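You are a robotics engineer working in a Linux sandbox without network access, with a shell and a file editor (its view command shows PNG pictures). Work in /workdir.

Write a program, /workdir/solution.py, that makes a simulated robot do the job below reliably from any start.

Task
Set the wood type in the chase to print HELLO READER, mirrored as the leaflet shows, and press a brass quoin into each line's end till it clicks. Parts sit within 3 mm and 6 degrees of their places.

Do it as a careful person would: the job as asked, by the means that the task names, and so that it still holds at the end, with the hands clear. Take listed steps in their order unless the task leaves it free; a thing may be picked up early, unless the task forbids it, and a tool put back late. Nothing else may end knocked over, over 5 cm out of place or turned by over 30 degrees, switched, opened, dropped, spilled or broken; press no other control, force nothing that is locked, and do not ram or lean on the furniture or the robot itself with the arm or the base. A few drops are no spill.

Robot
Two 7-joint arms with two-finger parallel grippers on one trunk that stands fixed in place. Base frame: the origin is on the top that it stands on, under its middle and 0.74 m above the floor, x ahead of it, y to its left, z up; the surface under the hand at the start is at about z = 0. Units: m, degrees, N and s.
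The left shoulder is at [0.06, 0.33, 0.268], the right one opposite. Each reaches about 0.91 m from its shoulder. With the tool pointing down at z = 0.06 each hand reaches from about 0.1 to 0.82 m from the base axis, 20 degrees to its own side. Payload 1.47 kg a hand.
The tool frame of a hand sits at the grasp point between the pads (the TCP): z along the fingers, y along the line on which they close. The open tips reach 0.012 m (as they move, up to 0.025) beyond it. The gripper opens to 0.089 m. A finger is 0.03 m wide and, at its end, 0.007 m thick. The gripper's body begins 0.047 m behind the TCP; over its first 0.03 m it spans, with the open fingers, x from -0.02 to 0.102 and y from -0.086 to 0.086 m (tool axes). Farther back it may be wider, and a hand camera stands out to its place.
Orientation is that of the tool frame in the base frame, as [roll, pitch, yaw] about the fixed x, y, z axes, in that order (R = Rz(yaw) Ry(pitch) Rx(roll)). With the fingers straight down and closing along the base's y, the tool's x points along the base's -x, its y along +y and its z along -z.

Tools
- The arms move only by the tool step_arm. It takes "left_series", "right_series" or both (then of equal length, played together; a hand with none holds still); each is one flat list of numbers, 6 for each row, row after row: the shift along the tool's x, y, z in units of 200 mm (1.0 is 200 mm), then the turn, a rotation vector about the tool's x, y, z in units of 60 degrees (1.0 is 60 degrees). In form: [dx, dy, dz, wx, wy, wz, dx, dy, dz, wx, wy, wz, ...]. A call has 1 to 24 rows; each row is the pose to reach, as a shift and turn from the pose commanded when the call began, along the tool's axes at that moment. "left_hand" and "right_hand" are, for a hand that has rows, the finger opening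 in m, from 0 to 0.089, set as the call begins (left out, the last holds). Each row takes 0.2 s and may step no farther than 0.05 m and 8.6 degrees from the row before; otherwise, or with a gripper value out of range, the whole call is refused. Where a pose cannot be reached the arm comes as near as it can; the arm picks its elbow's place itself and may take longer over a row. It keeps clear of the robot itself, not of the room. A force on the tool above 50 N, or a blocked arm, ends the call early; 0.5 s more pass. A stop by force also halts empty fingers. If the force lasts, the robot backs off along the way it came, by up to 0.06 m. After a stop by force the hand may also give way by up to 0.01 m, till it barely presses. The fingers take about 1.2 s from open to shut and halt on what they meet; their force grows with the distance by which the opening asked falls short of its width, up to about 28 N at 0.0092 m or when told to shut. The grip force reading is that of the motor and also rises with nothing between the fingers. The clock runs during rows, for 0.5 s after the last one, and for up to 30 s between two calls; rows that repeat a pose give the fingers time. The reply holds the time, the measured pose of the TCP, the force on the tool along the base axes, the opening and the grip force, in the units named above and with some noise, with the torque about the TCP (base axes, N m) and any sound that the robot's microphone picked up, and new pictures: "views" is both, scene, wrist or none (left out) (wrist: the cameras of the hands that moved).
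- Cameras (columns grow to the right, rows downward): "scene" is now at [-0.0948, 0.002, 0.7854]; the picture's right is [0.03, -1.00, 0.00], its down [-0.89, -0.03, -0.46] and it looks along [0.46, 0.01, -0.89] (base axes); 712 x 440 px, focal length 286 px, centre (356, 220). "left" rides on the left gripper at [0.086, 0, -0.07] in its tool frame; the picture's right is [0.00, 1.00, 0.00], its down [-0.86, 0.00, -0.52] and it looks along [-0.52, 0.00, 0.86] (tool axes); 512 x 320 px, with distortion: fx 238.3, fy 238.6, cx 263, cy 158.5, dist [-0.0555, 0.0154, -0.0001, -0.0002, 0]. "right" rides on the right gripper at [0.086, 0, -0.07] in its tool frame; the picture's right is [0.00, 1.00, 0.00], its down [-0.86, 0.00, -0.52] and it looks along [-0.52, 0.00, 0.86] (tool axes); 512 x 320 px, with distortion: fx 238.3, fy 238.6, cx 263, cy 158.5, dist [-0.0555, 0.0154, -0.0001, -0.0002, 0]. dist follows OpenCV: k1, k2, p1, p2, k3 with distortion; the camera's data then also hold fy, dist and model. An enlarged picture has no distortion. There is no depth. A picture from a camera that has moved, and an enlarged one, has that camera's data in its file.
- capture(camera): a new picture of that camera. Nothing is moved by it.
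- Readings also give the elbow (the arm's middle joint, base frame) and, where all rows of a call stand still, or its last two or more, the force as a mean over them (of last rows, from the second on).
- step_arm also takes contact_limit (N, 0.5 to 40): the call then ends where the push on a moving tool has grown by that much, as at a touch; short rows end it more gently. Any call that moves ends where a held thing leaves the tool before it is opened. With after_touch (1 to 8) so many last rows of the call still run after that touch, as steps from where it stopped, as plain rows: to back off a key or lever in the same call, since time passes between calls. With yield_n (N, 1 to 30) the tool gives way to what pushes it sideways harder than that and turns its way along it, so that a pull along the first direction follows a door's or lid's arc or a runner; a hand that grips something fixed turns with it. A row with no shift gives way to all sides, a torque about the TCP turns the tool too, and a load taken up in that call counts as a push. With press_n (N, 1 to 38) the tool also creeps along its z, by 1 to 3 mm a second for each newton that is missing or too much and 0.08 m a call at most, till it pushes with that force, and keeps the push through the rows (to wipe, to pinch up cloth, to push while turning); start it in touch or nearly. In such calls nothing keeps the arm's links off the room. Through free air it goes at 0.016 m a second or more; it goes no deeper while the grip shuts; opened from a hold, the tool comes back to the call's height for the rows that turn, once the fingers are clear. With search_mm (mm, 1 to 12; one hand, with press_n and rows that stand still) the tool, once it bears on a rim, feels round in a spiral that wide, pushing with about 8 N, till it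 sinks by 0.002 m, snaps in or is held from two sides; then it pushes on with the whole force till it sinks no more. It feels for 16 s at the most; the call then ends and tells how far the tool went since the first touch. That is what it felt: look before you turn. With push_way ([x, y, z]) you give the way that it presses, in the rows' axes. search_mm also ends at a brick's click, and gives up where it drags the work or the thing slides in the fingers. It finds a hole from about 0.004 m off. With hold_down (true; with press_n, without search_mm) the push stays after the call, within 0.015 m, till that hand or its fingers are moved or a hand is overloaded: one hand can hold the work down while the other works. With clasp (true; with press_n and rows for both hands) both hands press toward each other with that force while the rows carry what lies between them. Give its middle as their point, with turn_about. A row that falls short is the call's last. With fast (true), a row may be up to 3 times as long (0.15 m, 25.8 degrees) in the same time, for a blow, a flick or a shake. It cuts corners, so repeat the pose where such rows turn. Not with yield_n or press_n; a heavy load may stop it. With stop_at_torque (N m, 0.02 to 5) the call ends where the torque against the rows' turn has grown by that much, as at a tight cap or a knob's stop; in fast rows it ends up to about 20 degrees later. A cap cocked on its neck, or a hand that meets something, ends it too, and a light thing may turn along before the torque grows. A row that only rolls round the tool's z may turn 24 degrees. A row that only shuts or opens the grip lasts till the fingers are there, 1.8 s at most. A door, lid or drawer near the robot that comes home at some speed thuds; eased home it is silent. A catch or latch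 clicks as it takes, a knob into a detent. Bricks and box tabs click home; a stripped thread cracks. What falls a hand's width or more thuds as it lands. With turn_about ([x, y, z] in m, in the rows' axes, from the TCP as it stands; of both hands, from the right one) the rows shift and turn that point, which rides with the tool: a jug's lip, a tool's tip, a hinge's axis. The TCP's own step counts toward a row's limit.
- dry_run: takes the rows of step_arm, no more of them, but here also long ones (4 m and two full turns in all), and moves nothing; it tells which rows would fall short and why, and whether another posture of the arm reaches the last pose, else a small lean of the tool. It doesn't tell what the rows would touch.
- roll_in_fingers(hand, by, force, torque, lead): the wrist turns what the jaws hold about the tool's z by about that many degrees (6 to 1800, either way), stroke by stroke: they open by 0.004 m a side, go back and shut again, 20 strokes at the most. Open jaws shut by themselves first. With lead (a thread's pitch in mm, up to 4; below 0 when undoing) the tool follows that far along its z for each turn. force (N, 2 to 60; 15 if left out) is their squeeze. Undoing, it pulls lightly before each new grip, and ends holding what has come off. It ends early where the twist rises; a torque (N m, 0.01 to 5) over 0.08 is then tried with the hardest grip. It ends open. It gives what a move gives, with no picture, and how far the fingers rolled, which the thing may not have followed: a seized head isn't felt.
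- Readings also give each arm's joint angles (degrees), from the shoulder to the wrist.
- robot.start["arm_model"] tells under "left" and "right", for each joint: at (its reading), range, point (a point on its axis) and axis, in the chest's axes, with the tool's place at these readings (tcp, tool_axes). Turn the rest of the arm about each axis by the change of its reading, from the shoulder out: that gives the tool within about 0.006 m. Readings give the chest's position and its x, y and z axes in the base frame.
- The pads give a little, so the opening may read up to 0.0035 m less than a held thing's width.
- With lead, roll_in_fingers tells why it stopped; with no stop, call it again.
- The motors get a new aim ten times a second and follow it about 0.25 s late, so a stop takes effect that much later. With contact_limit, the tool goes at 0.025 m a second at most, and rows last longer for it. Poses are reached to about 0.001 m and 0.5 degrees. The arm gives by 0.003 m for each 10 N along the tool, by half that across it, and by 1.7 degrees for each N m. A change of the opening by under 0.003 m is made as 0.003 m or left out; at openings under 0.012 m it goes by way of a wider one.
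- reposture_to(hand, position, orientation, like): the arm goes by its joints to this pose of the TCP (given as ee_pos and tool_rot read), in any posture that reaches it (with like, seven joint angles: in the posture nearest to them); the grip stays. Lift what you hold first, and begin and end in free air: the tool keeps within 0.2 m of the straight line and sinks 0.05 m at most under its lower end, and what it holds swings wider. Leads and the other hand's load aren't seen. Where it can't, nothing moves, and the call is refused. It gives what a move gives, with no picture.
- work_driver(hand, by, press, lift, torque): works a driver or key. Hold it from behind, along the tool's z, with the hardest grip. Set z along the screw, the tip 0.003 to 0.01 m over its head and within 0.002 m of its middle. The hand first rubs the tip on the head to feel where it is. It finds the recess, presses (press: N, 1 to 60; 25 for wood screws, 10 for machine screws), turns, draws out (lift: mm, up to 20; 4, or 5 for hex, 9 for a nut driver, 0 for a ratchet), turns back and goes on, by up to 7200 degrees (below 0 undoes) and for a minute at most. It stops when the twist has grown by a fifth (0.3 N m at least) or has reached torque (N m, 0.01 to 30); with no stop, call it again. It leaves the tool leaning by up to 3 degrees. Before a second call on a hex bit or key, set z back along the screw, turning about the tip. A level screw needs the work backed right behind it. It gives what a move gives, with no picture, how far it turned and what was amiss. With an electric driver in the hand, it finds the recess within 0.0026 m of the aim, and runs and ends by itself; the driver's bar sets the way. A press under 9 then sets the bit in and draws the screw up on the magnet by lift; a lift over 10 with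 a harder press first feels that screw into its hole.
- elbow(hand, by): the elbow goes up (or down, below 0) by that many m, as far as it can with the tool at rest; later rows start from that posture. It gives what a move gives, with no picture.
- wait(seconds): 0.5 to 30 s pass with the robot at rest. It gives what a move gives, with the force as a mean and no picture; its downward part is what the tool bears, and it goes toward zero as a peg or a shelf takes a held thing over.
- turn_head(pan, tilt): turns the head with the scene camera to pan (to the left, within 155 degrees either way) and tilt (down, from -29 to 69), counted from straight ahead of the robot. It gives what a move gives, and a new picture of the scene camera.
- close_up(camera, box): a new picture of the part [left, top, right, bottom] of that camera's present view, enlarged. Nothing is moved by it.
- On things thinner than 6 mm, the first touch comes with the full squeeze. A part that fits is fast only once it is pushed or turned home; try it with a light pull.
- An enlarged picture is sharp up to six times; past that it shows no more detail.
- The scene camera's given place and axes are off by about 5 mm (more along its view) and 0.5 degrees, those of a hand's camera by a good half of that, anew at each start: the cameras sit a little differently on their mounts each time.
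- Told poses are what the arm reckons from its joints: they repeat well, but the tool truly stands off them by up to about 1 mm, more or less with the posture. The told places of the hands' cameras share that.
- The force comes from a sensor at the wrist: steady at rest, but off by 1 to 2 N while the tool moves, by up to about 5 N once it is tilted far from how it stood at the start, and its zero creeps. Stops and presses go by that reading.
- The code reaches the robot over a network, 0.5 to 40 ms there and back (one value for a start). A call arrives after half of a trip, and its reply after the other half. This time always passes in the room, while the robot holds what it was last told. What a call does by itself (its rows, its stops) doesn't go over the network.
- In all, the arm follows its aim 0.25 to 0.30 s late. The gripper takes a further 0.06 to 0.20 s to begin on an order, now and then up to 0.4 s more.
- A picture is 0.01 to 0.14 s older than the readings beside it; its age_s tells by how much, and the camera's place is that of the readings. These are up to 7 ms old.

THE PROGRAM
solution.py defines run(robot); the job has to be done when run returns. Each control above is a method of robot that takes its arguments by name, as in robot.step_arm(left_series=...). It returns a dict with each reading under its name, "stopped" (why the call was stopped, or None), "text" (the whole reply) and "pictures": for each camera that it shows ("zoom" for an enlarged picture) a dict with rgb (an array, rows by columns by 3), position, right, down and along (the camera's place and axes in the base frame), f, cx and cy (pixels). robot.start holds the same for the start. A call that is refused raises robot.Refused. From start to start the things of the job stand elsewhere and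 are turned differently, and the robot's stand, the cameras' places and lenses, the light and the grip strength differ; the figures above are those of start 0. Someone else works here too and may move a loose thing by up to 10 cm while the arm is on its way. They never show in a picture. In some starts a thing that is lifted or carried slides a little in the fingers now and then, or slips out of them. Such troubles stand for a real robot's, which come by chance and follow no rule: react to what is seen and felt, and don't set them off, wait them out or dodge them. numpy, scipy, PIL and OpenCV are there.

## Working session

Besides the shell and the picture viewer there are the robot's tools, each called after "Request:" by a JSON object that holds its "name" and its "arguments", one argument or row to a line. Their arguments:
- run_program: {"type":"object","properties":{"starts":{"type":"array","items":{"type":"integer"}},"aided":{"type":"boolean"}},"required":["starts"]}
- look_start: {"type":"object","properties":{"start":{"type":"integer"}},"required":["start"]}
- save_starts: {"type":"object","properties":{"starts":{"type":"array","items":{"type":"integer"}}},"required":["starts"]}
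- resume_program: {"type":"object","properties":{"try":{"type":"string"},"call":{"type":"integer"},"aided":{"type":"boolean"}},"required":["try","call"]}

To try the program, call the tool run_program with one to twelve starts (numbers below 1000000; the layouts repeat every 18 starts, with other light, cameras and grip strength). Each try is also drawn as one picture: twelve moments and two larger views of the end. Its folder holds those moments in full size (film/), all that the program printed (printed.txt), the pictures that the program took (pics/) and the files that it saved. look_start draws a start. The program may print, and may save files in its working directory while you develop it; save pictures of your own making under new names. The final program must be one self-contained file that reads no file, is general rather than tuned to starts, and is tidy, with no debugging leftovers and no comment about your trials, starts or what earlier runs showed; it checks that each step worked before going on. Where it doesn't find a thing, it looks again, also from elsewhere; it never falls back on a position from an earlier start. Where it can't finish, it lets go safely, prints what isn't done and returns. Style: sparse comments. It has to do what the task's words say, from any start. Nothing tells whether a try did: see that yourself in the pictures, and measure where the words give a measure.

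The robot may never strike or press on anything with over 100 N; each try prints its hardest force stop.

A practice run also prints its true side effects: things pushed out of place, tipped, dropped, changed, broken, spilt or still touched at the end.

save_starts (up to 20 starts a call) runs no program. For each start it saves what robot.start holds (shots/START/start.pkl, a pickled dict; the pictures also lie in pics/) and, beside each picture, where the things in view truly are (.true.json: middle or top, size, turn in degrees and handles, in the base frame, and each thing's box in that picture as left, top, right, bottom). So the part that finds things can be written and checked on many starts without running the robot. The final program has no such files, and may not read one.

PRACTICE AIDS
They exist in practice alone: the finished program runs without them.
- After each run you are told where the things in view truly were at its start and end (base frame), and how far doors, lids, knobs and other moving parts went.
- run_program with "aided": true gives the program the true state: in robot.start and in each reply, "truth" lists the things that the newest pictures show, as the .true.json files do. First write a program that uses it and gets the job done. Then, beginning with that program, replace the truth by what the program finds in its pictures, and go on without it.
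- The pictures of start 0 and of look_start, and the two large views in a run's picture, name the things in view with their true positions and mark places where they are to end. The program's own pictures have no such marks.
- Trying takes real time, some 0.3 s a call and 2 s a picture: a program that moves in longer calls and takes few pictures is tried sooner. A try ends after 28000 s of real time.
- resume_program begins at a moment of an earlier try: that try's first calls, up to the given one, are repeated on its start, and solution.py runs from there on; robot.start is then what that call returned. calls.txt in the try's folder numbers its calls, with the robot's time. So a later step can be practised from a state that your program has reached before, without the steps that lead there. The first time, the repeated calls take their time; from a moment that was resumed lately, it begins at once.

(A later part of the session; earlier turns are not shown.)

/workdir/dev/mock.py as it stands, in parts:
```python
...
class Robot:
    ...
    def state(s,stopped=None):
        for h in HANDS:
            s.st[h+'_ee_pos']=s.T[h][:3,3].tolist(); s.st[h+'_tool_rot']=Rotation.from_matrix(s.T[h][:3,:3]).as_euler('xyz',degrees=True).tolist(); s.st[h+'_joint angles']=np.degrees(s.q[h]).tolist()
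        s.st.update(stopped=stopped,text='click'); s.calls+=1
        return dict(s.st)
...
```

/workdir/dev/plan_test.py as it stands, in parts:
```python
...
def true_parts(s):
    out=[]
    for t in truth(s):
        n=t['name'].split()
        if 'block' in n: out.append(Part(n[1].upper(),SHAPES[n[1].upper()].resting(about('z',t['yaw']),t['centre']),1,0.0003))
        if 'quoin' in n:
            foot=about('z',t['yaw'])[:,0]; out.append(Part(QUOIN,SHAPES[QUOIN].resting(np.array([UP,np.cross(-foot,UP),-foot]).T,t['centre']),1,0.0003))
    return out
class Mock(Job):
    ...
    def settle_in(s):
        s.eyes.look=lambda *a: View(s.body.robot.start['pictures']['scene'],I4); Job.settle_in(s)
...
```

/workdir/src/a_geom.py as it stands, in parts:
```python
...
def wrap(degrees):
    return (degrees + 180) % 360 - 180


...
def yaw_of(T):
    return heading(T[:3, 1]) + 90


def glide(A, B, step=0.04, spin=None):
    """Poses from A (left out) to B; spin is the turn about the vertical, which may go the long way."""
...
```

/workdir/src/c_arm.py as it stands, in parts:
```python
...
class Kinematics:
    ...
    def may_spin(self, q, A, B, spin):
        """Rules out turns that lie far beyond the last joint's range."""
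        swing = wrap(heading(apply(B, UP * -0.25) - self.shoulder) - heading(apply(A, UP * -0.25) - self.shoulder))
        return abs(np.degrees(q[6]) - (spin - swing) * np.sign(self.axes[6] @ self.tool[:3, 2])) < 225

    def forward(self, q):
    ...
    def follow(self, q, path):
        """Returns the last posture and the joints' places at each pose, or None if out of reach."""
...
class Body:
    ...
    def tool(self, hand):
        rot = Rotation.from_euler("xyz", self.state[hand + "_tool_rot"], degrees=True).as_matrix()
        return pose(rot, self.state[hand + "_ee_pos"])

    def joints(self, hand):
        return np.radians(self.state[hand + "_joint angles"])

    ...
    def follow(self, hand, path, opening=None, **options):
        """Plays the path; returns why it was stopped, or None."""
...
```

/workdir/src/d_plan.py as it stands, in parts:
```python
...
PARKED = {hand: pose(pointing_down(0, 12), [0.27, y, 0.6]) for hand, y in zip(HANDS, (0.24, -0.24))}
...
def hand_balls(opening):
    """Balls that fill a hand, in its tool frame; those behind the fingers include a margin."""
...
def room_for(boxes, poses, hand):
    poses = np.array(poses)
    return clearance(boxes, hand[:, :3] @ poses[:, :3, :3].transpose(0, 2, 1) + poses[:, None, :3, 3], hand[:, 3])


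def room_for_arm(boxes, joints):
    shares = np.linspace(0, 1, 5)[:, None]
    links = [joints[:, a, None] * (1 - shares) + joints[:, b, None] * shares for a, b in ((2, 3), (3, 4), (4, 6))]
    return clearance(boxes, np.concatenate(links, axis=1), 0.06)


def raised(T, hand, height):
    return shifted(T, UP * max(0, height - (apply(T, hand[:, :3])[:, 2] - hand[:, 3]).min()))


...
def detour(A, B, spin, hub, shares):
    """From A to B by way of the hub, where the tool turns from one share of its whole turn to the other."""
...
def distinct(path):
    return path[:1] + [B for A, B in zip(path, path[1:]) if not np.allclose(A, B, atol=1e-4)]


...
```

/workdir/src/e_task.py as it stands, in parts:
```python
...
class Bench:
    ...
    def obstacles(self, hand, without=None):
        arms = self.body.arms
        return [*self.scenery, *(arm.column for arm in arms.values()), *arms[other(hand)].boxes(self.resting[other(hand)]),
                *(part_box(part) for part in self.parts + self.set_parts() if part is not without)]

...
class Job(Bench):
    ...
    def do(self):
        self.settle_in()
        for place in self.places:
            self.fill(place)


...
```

View /workdir/runs/013_start0/film.png

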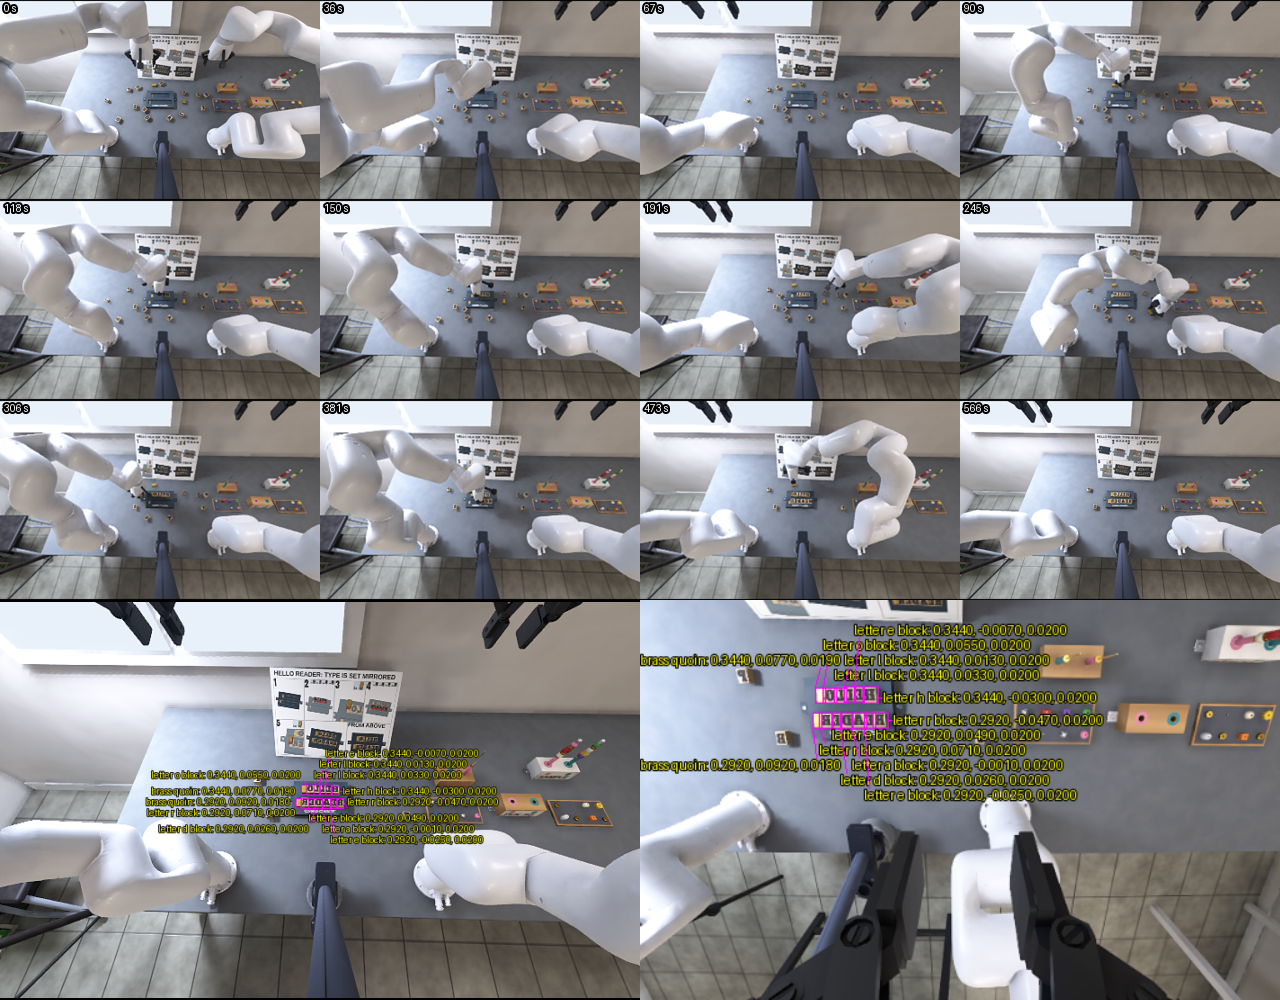

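```bash
cd /workdir/runs/013_start0 && grep "^\[" trace.txt | grep -v "travel\|clutter\|scan\|  off\|grip " | sed 's/^\[[0-9]* /[/' | awk '/p61 t315/{f=1} f' | cut -c1-150; grep -n "heard" trace.txt | cut -c1-80; grep -B3 -A3 "no way to park" trace.txt | cut -c1-200; tail -1 trace.txt
```

```text
[p61 t315] held [1.3 0.3 0. ] 0.738 0.672
[p61 t315] slot [ 0.5 -0.7 -0.4] 0.950 -1.021
[p61 t318] insert [0. 0. 0.] -0.100 [-0.5 -0.2  0.8] True
[p61 t319] slide [-1.5  0.4  0.4] [-0.1  3.2  0.9] False
[p62 t322] placed the R of READER (-0.3 -0.6 0.0 y0.1) 0.966
[p62 t322] MOVE the E of READER left direct (373.5 -138.1 36.5 y73.8) lean 0 0.042 [-7.4 -0.  25. ]
[p63 t323] hover E0.976(369.5,-144.9,11.5)
[p64 t331] held [-1.5  1.2  0. ] 3.234 0.632
[p64 t331] slot [ 0.8 -0.9 -0.7] 0.933 -2.094
[p64 t333] insert [0. 0. 0.] 3.700 [-0.5  0.3  0.6] True
[p64 t335] insert [-1.5  0.   0. ] 3.400 [-0.4 -0.4  0.8] True
[p64 t337] slide [-1.2  0.6  4.2] [2.5 1.6 0.5] False
[p65 t339] placed the E of READER (-0.7 -1.2 0.0 y0.2) 0.981
[p65 t339] MOVE the A of READER left direct (185.8 -38.6 36.5 y45.1) lean 0 0.042 [-4.4  0.  25. ]
[p66 t341] hover A0.977(180.2,-42.0,11.5)
[p67 t350] held [0.6 0.8 0. ] 0.006 0.671
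[p67 t350] slot [ 0.2 -0.6 -0.5] 0.875 -1.404
[p67 t352] insert [0. 0. 0.] 0.500 [-0.3 -0.1  0.8] True
[p67 t354] slide [-0.9  0.   0.6] [-0.3  3.3  1.2] False
[p68 t356] placed the A of READER (-0.5 -0.9 0.0 y0.4) 0.981
[p68 t356] MOVE the D of READER left direct (177.2 92.9 36.5 y46.4) lean 0 0.042 [-5.3 -0.  25. ]
[p69 t359] hover D0.970(178.1,98.8,11.5)
[p70 t369] held [0.4 0.8 0. ] 0.572 0.740
[p70 t369] slot [-1.3 -0.1 -0. ] 0.904 -0.896
[p70 t372] insert [0. 0. 0.] 4.000 [-0.6  0.5  1.6] True
[p70 t374] insert [-1.5  0.   0. ] 4.100 [-0.8  0.3  1. ] True
[p70 t376] insert [1.5 0.  0. ] 4.000 [-0.3  0.9  1.1] True
[p70 t378] insert [-3.  0.  0.] 4.000 [-0.3 -0.6  0.7] True
[p70 t380] insert [3. 0. 0.] 5.100 [-0.5  3.2  0.7] True
[p70 t380] TROUBLE it does not go in
[p70 t388] set down (193.1 11.7 15.4 y16.4) 3.900 [-0.3 -0.4  0.7]
[p70 t391] MOVE the D of READER left direct (188.0 10.2 36.5 y16.4) lean -0 0.042 [-5.3 -0.  25. ]
[p71 t392] hover D0.963(194.0,11.4,11.5)
[p72 t402] held [-0.7  0.7  0. ] 1.032 0.699
[p72 t402] slot [-0.1 -0.3 -0.2] 0.915 -0.940
[p72 t404] insert [0. 0. 0.] 0.700 [-0.5  0.4  1.1] True
[p72 t405] slide [-1.2 -0.6  1. ] [-0.2  2.5  0.1] False
[p73 t408] placed the D of READER (-1.4 -0.7 0.0 y-0.2) 0.934
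[p73 t408] MOVE the E of READER left direct (355.6 -250.9 36.5 y-82.4) lean 0 0.042 [-7.5  0.  25. ]
[p74 t410] hover E0.954(353.7,-244.5,11.5)
[p75 t422] held [1.  0.8 0. ] 5.505 0.652
[p75 t422] slot [ 0.  -0.5 -0.4] 0.937 -1.287
[p75 t425] insert [0. 0. 0.] 0.400 [ 0.2 -0.2  0.6] True
[p75 t426] slide [-1.4  0.   0.7] [0.2 3.4 0.3] False
[p76 t429] placed the E of READER (-0.3 -1.1 0.0 y0.2) 0.980
[p76 t429] MOVE the R of READER right staging (347.9 -308.4 30.5 y31.6) lean 0 0.036 [-0. 12. 19.]
[p77 t438] hover R0.929(355.7,-302.5,11.5)
[p77 t438] MOVE the R of READER right staging (348.9 -306.8 30.5 y31.9) lean 0 0.036 [ 0.  8. 19.]
[p78 t440] hover R0.934(355.1,-302.3,11.5)
[p78 t447] TROUBLE stopped on the way: stopped in row 8 (right hand): the held thing left the tool; the commanded pose is now the measured one
[p79 t452] MOVE the R of READER right direct (267.3 -187.7 36.5 y4.3) lean 0 0.042 [-6.2  0.  25. ]
[p80 t454] hover R0.953(271.3,-187.0,11.5)
[p81 t463] held [-2.2  1.3  0. ] 1.185 0.783
[p81 t463] slot [-0.9  0.1 -0. ] 0.878 -1.158
[p81 t466] insert [0. 0. 0.] -0.200 [0.4 0.4 0.7] True
[p81 t467] slide [0.  0.1 1.1] [0.1 0.9 0. ] False
[p82 t470] placed the R of READER (-1.5 0.0 0.0 y0.0) 0.936
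[p82 t470] MOVE the quoin of READER right staging (431.4 71.8 30.5 y-81.8) lean -0 0.032 [-22.5   4.   -0. ]
[p83 t473] hover q0.860(432.8,69.0,8.0)
[p83 t483] set down (342.9 164.7 7.8 y98.2) -0.200 [0.3 0.  0.6]
[p83 t486] MOVE the quoin of READER right staging (355.1 166.4 29.7 y8.2) lean -20 0.042 [-21.7   0.   12.4]
[p84 t491] hover q0.732(341.5,163.2,8.0)
[p84 t504] set down (432.2 135.0 10.1 y-22.0) -0.710 [ 1.1 -0.1  0.7]
[p84 t506] MOVE the quoin of READER left direct (422.9 138.7 37.5 y-22.0) lean 0 0.042 [-10.    0.   27.5]
[p84 t506] TROUBLE no way to park
[p84 t510] MOVE the quoin of READER right direct (422.9 138.7 37.5 y-22.0) lean 0 0.042 [-10.    0.   27.5]
[p85 t512] hover q0.784(431.5,135.2,10.0)
[p85 t519] TROUBLE stopped on the way: stopped in row 5 (right hand): the held thing left the tool; the commanded pose is now the measured one
[p86 t522] MOVE the quoin of READER right direct (402.7 129.6 37.5 y-34.0) lean 0 0.042 [10.   0.  27.5]
[p87 t524] hover q0.741(411.1,125.6,10.0)
[p87 t528] TROUBLE the fingers met something
[p87 t529] MOVE the quoin of READER right direct (402.7 131.1 37.5 y-33.5) lean 0 0.042 [10.   0.  27.5]
[p88 t530] hover q0.795(411.2,125.0,10.0)
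[p88 t534] TROUBLE the fingers met something
[p88 t535] MOVE the quoin of READER right direct (419.6 119.5 37.5 y-33.5) lean 0 0.042 [-10.    0.   27.5]
[p89 t536] hover q0.864(411.3,124.8,10.0)
[p90 t546] held [1.3 1.  0. ] 0.836 0.824
[p90 t546] slot [ 0.8 -0.4 -0.8] 0.800 -1.382
[p90 t549] insert [0. 0. 0.] 0.800 [0.2 0.3 1. ] True
[p90 t551] press 12 46.500 [-0.7 -1.5 11. ] t_joint angles: [4.8, 39.1, 60.6, 120.2, -46.9, 49.1, 4.0]
[p90 t552] press 22 44.800 [-2.  -6.4 20.8] 5.1, 39.1, 60.2, 120.3, -47.2, 48.8, 4.2]
[p90 t554] press 30 43.000 [-2.6 -9.4 30. ] gles: [5.2, 39.4, 60.0, 120.3, -47.3, 48.5, 4.1]
[p90 t556] press 37 43.000 [ -3.8 -13.   37.3] gles: [5.2, 39.4, 59.9, 120.2, -47.3, 48.5, 4.0]
[p91 t560] placed the quoin of READER (-0.3 -0.4 0.0 y0.1) 0.627
[p91 t566] END
173:heard: snap ['stopped', 'text', 'time_s', 'chest position', 'chest axes', 'h
341:heard: snap ['stopped', 'text', 'time_s', 'chest position', 'chest axes', 'h
[609 p84 t501]   travel r 15 [ 58.  46.  18.  95. -78.  81. 140.] [-0. -0.  0.  1. -0. -0.  0.] 
[612 p84 t504] set down (432.2 135.0 10.1 y-22.0) -0.710 [ 1.1 -0.1  0.7]
[616 p84 t506] MOVE the quoin of READER left direct (422.9 138.7 37.5 y-22.0) lean 0 0.042 [-10.    0.   27.5]
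[617 p84 t506] TROUBLE no way to park
[619 p84 t510] MOVE the quoin of READER right direct (422.9 138.7 37.5 y-22.0) lean 0 0.042 [-10.    0.   27.5]
[621 p84 t512]   travel r 9 [ 20.  40.  40.  95. -30.  56.  92.] [ 1. -0. -1. -0.  1. -0. -0.] 
[622 p85 t512] hover q0.784(431.5,135.2,10.0)
[685 p91 t566] END
```

```bash
cd /workdir/dev && cat > why.py <<'E'
from plan_test import *
def why(j,h,B,shape):
    arm=j.body.arms[h]; q=j.body.joints(h); A=j.body.tool(h); boxes=j.obstacles(h); print('q',np.degrees(q).round(),A[:3,3],'ends',room_for(boxes,[A,B],shape)*1000)
    short=wrap(yaw_of(B)-yaw_of(A))
    for (hub,sh),spin in itertools.product([(None,None),*itertools.product([(0.4,arm.shoulder[1]*0.9),(0.33,0)],[(0.5,0.5),(0,1),(0,0),(1,1)])],(short,short-np.copysign(360,short))):
        if not arm.may_spin(q,A,B,spin): continue
        tops=raised(A,shape,0.045),raised(B,shape,0.045); path=distinct([A]+glide(A,tops[0])+detour(*tops,spin,hub,sh)+glide(tops[1],B))[1:]
        n=max(k for k in range(len(path)+1) if k==0 or arm.follow(q,path[:k])); f=arm.follow(q,path[:n]) if n else None
        print(hub,sh,round(spin),'room %.0f'%(room_for(boxes,path,shape).min()*1000),n,len(path),f and np.degrees(f[0]).round(), f and (room_for_arm([b for b in boxes if b is not arm.column],f[1]).min()*1000).round())
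if __name__=='__main__':
    r=Robot(12); j=Mock(r); j.truth=true_parts(12); j.note=[]
    try: j.do()
    except Trouble as e: print(e,j.note); why(j,j.active,PARKED[j.active],hand_balls(0.089))
    r=Robot(0); j=Mock(r); j.truth=true_parts(0); j.note=[]; j.settle_in()
    r.q['right']=np.radians([58,46,18,95,-78,81,140]); T=r.K['right'].forward(r.q['right'])[0]; r.T['right']=T; j.body.state=r.state()
    why(j,'right',PARKED['right'],hand_balls(0.042))
E
python why.py
```

```text
q [ 58.  46.  18.  95. -78.  81. 140.] [0.42 0.14 0.07] ends [12. 12.]
None None 23 room 12 18 18 [ 48. -31.  -6.  80. -13. 121.  35.] 12.0
(0.4, np.float64(-0.29691)) (0.5, 0.5) 23 room 12 22 22 [ 47. -31.  -6.  80. -13. 121.  34.] 12.0
(0.4, np.float64(-0.29691)) (0, 1) 23 room 12 30 30 [ 60. -32. -10.  80. -18. 123.  40.] 12.0
(0.4, np.float64(-0.29691)) (0, 0) 23 room 12 22 22 [ 53. -31.  -8.  80. -15. 122.  37.] 12.0
(0.4, np.float64(-0.29691)) (1, 1) 23 room 12 22 22 [ 39. -31.  -3.  80. -10. 120.  30.] 12.0
(0.33, 0) (0.5, 0.5) 23 room 12 19 19 [ 47. -31.  -6.  80. -13. 121.  34.] 12.0
(0.33, 0) (0, 1) 23 room 12 27 27 [ 54. -31.  -8.  80. -15. 122.  37.] 12.0
(0.33, 0) (0, 0) 23 room 12 19 19 [ 61. -32. -11.  80. -18. 123.  40.] 12.0
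(0.33, 0) (1, 1) 23 room 12 19 19 [ 31. -31.  -0.  80.  -7. 120.  27.] 12.0
```

```bash
cd /workdir; ls; ls src dev runs; wc -l src/*; cat build.py; cat src/a_geom.py
```

```text
build.py
dev
pics
runs
shots
solution.py
src
start0
dev:
base.py
glyphs.pkl
glyphs.py
grip.py
k1.py
k2.py
kin.py
lib.py
meas1.py
meas2.py
meas3.py
mock.py
mont.py
plan_test.py
t1.py
t2.py
test_line.py
truths.py
v1.py
v2.py
v3.py
v4.py
v5.py
v6.py
v7.py
why.py

runs:
002_start1
003_start0
004_start0
005_start0
006_start0
007_start0
008_start0
009_start20
009_start21
009_start25
009_start30
010_start0
011_start0
012_start0
013_start0

src:
a_geom.py
b_vision.py
c_arm.py
d_plan.py
e_task.py
  126 src/a_geom.py
  510 src/b_vision.py
  230 src/c_arm.py
  199 src/d_plan.py
  528 src/e_task.py
 1593 total
import glob,sys,re
text="".join(open(f).read().rstrip("\n")+"\n\n" for f in sorted(glob.glob('/workdir/src/[a-y]_*.py'))).rstrip("\n")+"\n"
if len(sys.argv)>1 and sys.argv[1]=='final':
    text="".join(l for l in text.splitlines(True) if not l.rstrip().endswith('#D'))
    text=re.sub(r"\n{4,}","\n\n\n",text)
compile(text,'solution.py','exec')
open('/workdir/solution.py','w').write(text)
print(len(text.splitlines()),'lines')
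"""Sets HELLO READER in the chase, mirrored, and locks each line with a brass quoin."""
import contextlib
import functools
import itertools
from collections import Counter

import cv2
import numpy as np
from scipy.ndimage import map_coordinates
from scipy.spatial.transform import Rotation

MM = 0.001
HANDS = ("left", "right")
CAMERAS = ("scene", *HANDS)
UP = np.array([0.0, 0.0, 1.0])


class Trouble(Exception):
    """A step did not work; the part in work is looked for and tried anew."""


# ---------------------------------------------------------------- poses

def pose(rot=None, at=(0, 0, 0)):
    T = np.eye(4)
    if rot is not None:
        T[:3, :3] = rot
    T[:3, 3] = at
    return T


def turn(vector):
    return cv2.Rodrigues(np.asarray(vector, float))[0]


def rotvec(rot):
    return Rotation.from_matrix(rot).as_rotvec()


def about(axis, degrees):
    return turn(np.eye(3)["xyz".index(axis)] * np.radians(degrees))


def inv(T):
    return pose(T[:3, :3].T, -T[:3, :3].T @ T[:3, 3])


def apply(T, points):
    return np.asarray(points, float) @ T[:3, :3].T + T[:3, 3]


def shifted(T, by):
    return pose(T[:3, :3], T[:3, 3] + by)


def nudged(T, twist):
    """T shifted by twist[:3] and turned in place by twist[3:], both in base axes."""
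    return pose(turn(twist[3:]) @ T[:3, :3], T[:3, 3] + twist[:3])


def gap(A, B):
    """Distance (m) and angle (degrees) between two poses."""
    cosine = (np.sum(A[:3, :3] * B[:3, :3]) - 1) / 2
    return np.linalg.norm(A[:3, 3] - B[:3, 3]), np.degrees(np.arccos(np.clip(cosine, -1, 1)))


def unit(v):
    return v / np.maximum(np.linalg.norm(v, axis=-1, keepdims=True), 1e-12)


def apart(a, b):
    return np.linalg.norm(np.asarray(a)[..., :2] - np.asarray(b)[..., :2], axis=-1)


def levelled(rot):
    """These axes, tipped till the steepest of them is vertical."""
    steepest = rot[:, np.abs(rot[2]).argmax()]
    return Rotation.align_vectors([UP * np.sign(steepest[2])], [steepest])[0].as_matrix() @ rot


def heading(v):
    return np.degrees(np.arctan2(v[1], v[0]))


def wrap(degrees):
    return (degrees + 180) % 360 - 180


def pointing_down(yaw, lean=0.0):
    """Tool axes with x toward yaw; a positive lean raises the camera's side."""
    return about("z", yaw) @ np.diag([1.0, -1.0, -1.0]) @ about("y", lean)


def yaw_of(T):
    return heading(T[:3, 1]) + 90


def glide(A, B, step=0.04, spin=None):
    """Poses from A (left out) to B; spin is the turn about the vertical, which may go the long way."""
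    if spin is None:
        spin = wrap(yaw_of(B) - yaw_of(A))
    rest = rotvec(A[:3, :3].T @ about("z", -spin) @ B[:3, :3])
    angle = np.linalg.norm(np.degrees(A[:3, :3] @ rest) + UP * spin)
    n = max(1, int(np.ceil(max(gap(A, B)[0] / step, angle / 7.0, abs(spin) / 7.0))))
    return [pose(about("z", spin * t) @ A[:3, :3] @ turn(rest * t), A[:3, 3] + (B[:3, 3] - A[:3, 3]) * t)
            for t in np.arange(1, n + 1) / n]


def box_points(lo, hi, spacing):
    lo, hi = np.asarray(lo, float), np.asarray(hi, float)
    ticks = [np.linspace(a, b, int(np.ceil((b - a) / spacing)) + 1) for a, b in zip(lo, hi)]
    grid = np.stack(np.meshgrid(*ticks, indexing="ij"), -1).reshape(-1, 3)
    return grid[(np.isclose(grid, lo) | np.isclose(grid, hi)).any(1)]


def corners(lo, hi):
    return np.array(list(itertools.product(*zip(lo, hi))), float)

import pickle, time  #D
LOG, CLOCK = [], [time.time(), None]  #D
def keep(**item):  #D
    item["view"] = dict(item["view"], rgb=cv2.imencode(".png", item["view"]["rgb"])[1]) if "view" in item else None  #D
    LOG.append(item)  #D
def log(*words):  #D
    show = lambda w: "%.3f" % w if isinstance(w, float) else ("(%.1f %.1f %.1f y%.1f)" % (*w[:3, 3] * 1000, heading(w[:3, 0])) if getattr(w, "shape", 0) == (4, 4) else np.round(w, 1) if isinstance(w, np.ndarray) else w)  #D
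    with open("trace.txt", "a") as f: print("[%d p%d t%.0f]" % (time.time() - CLOCK[0], len(LOG), CLOCK[1].state["time_s"] if CLOCK[1] else 0), *map(show, words), file=f)  #D
```

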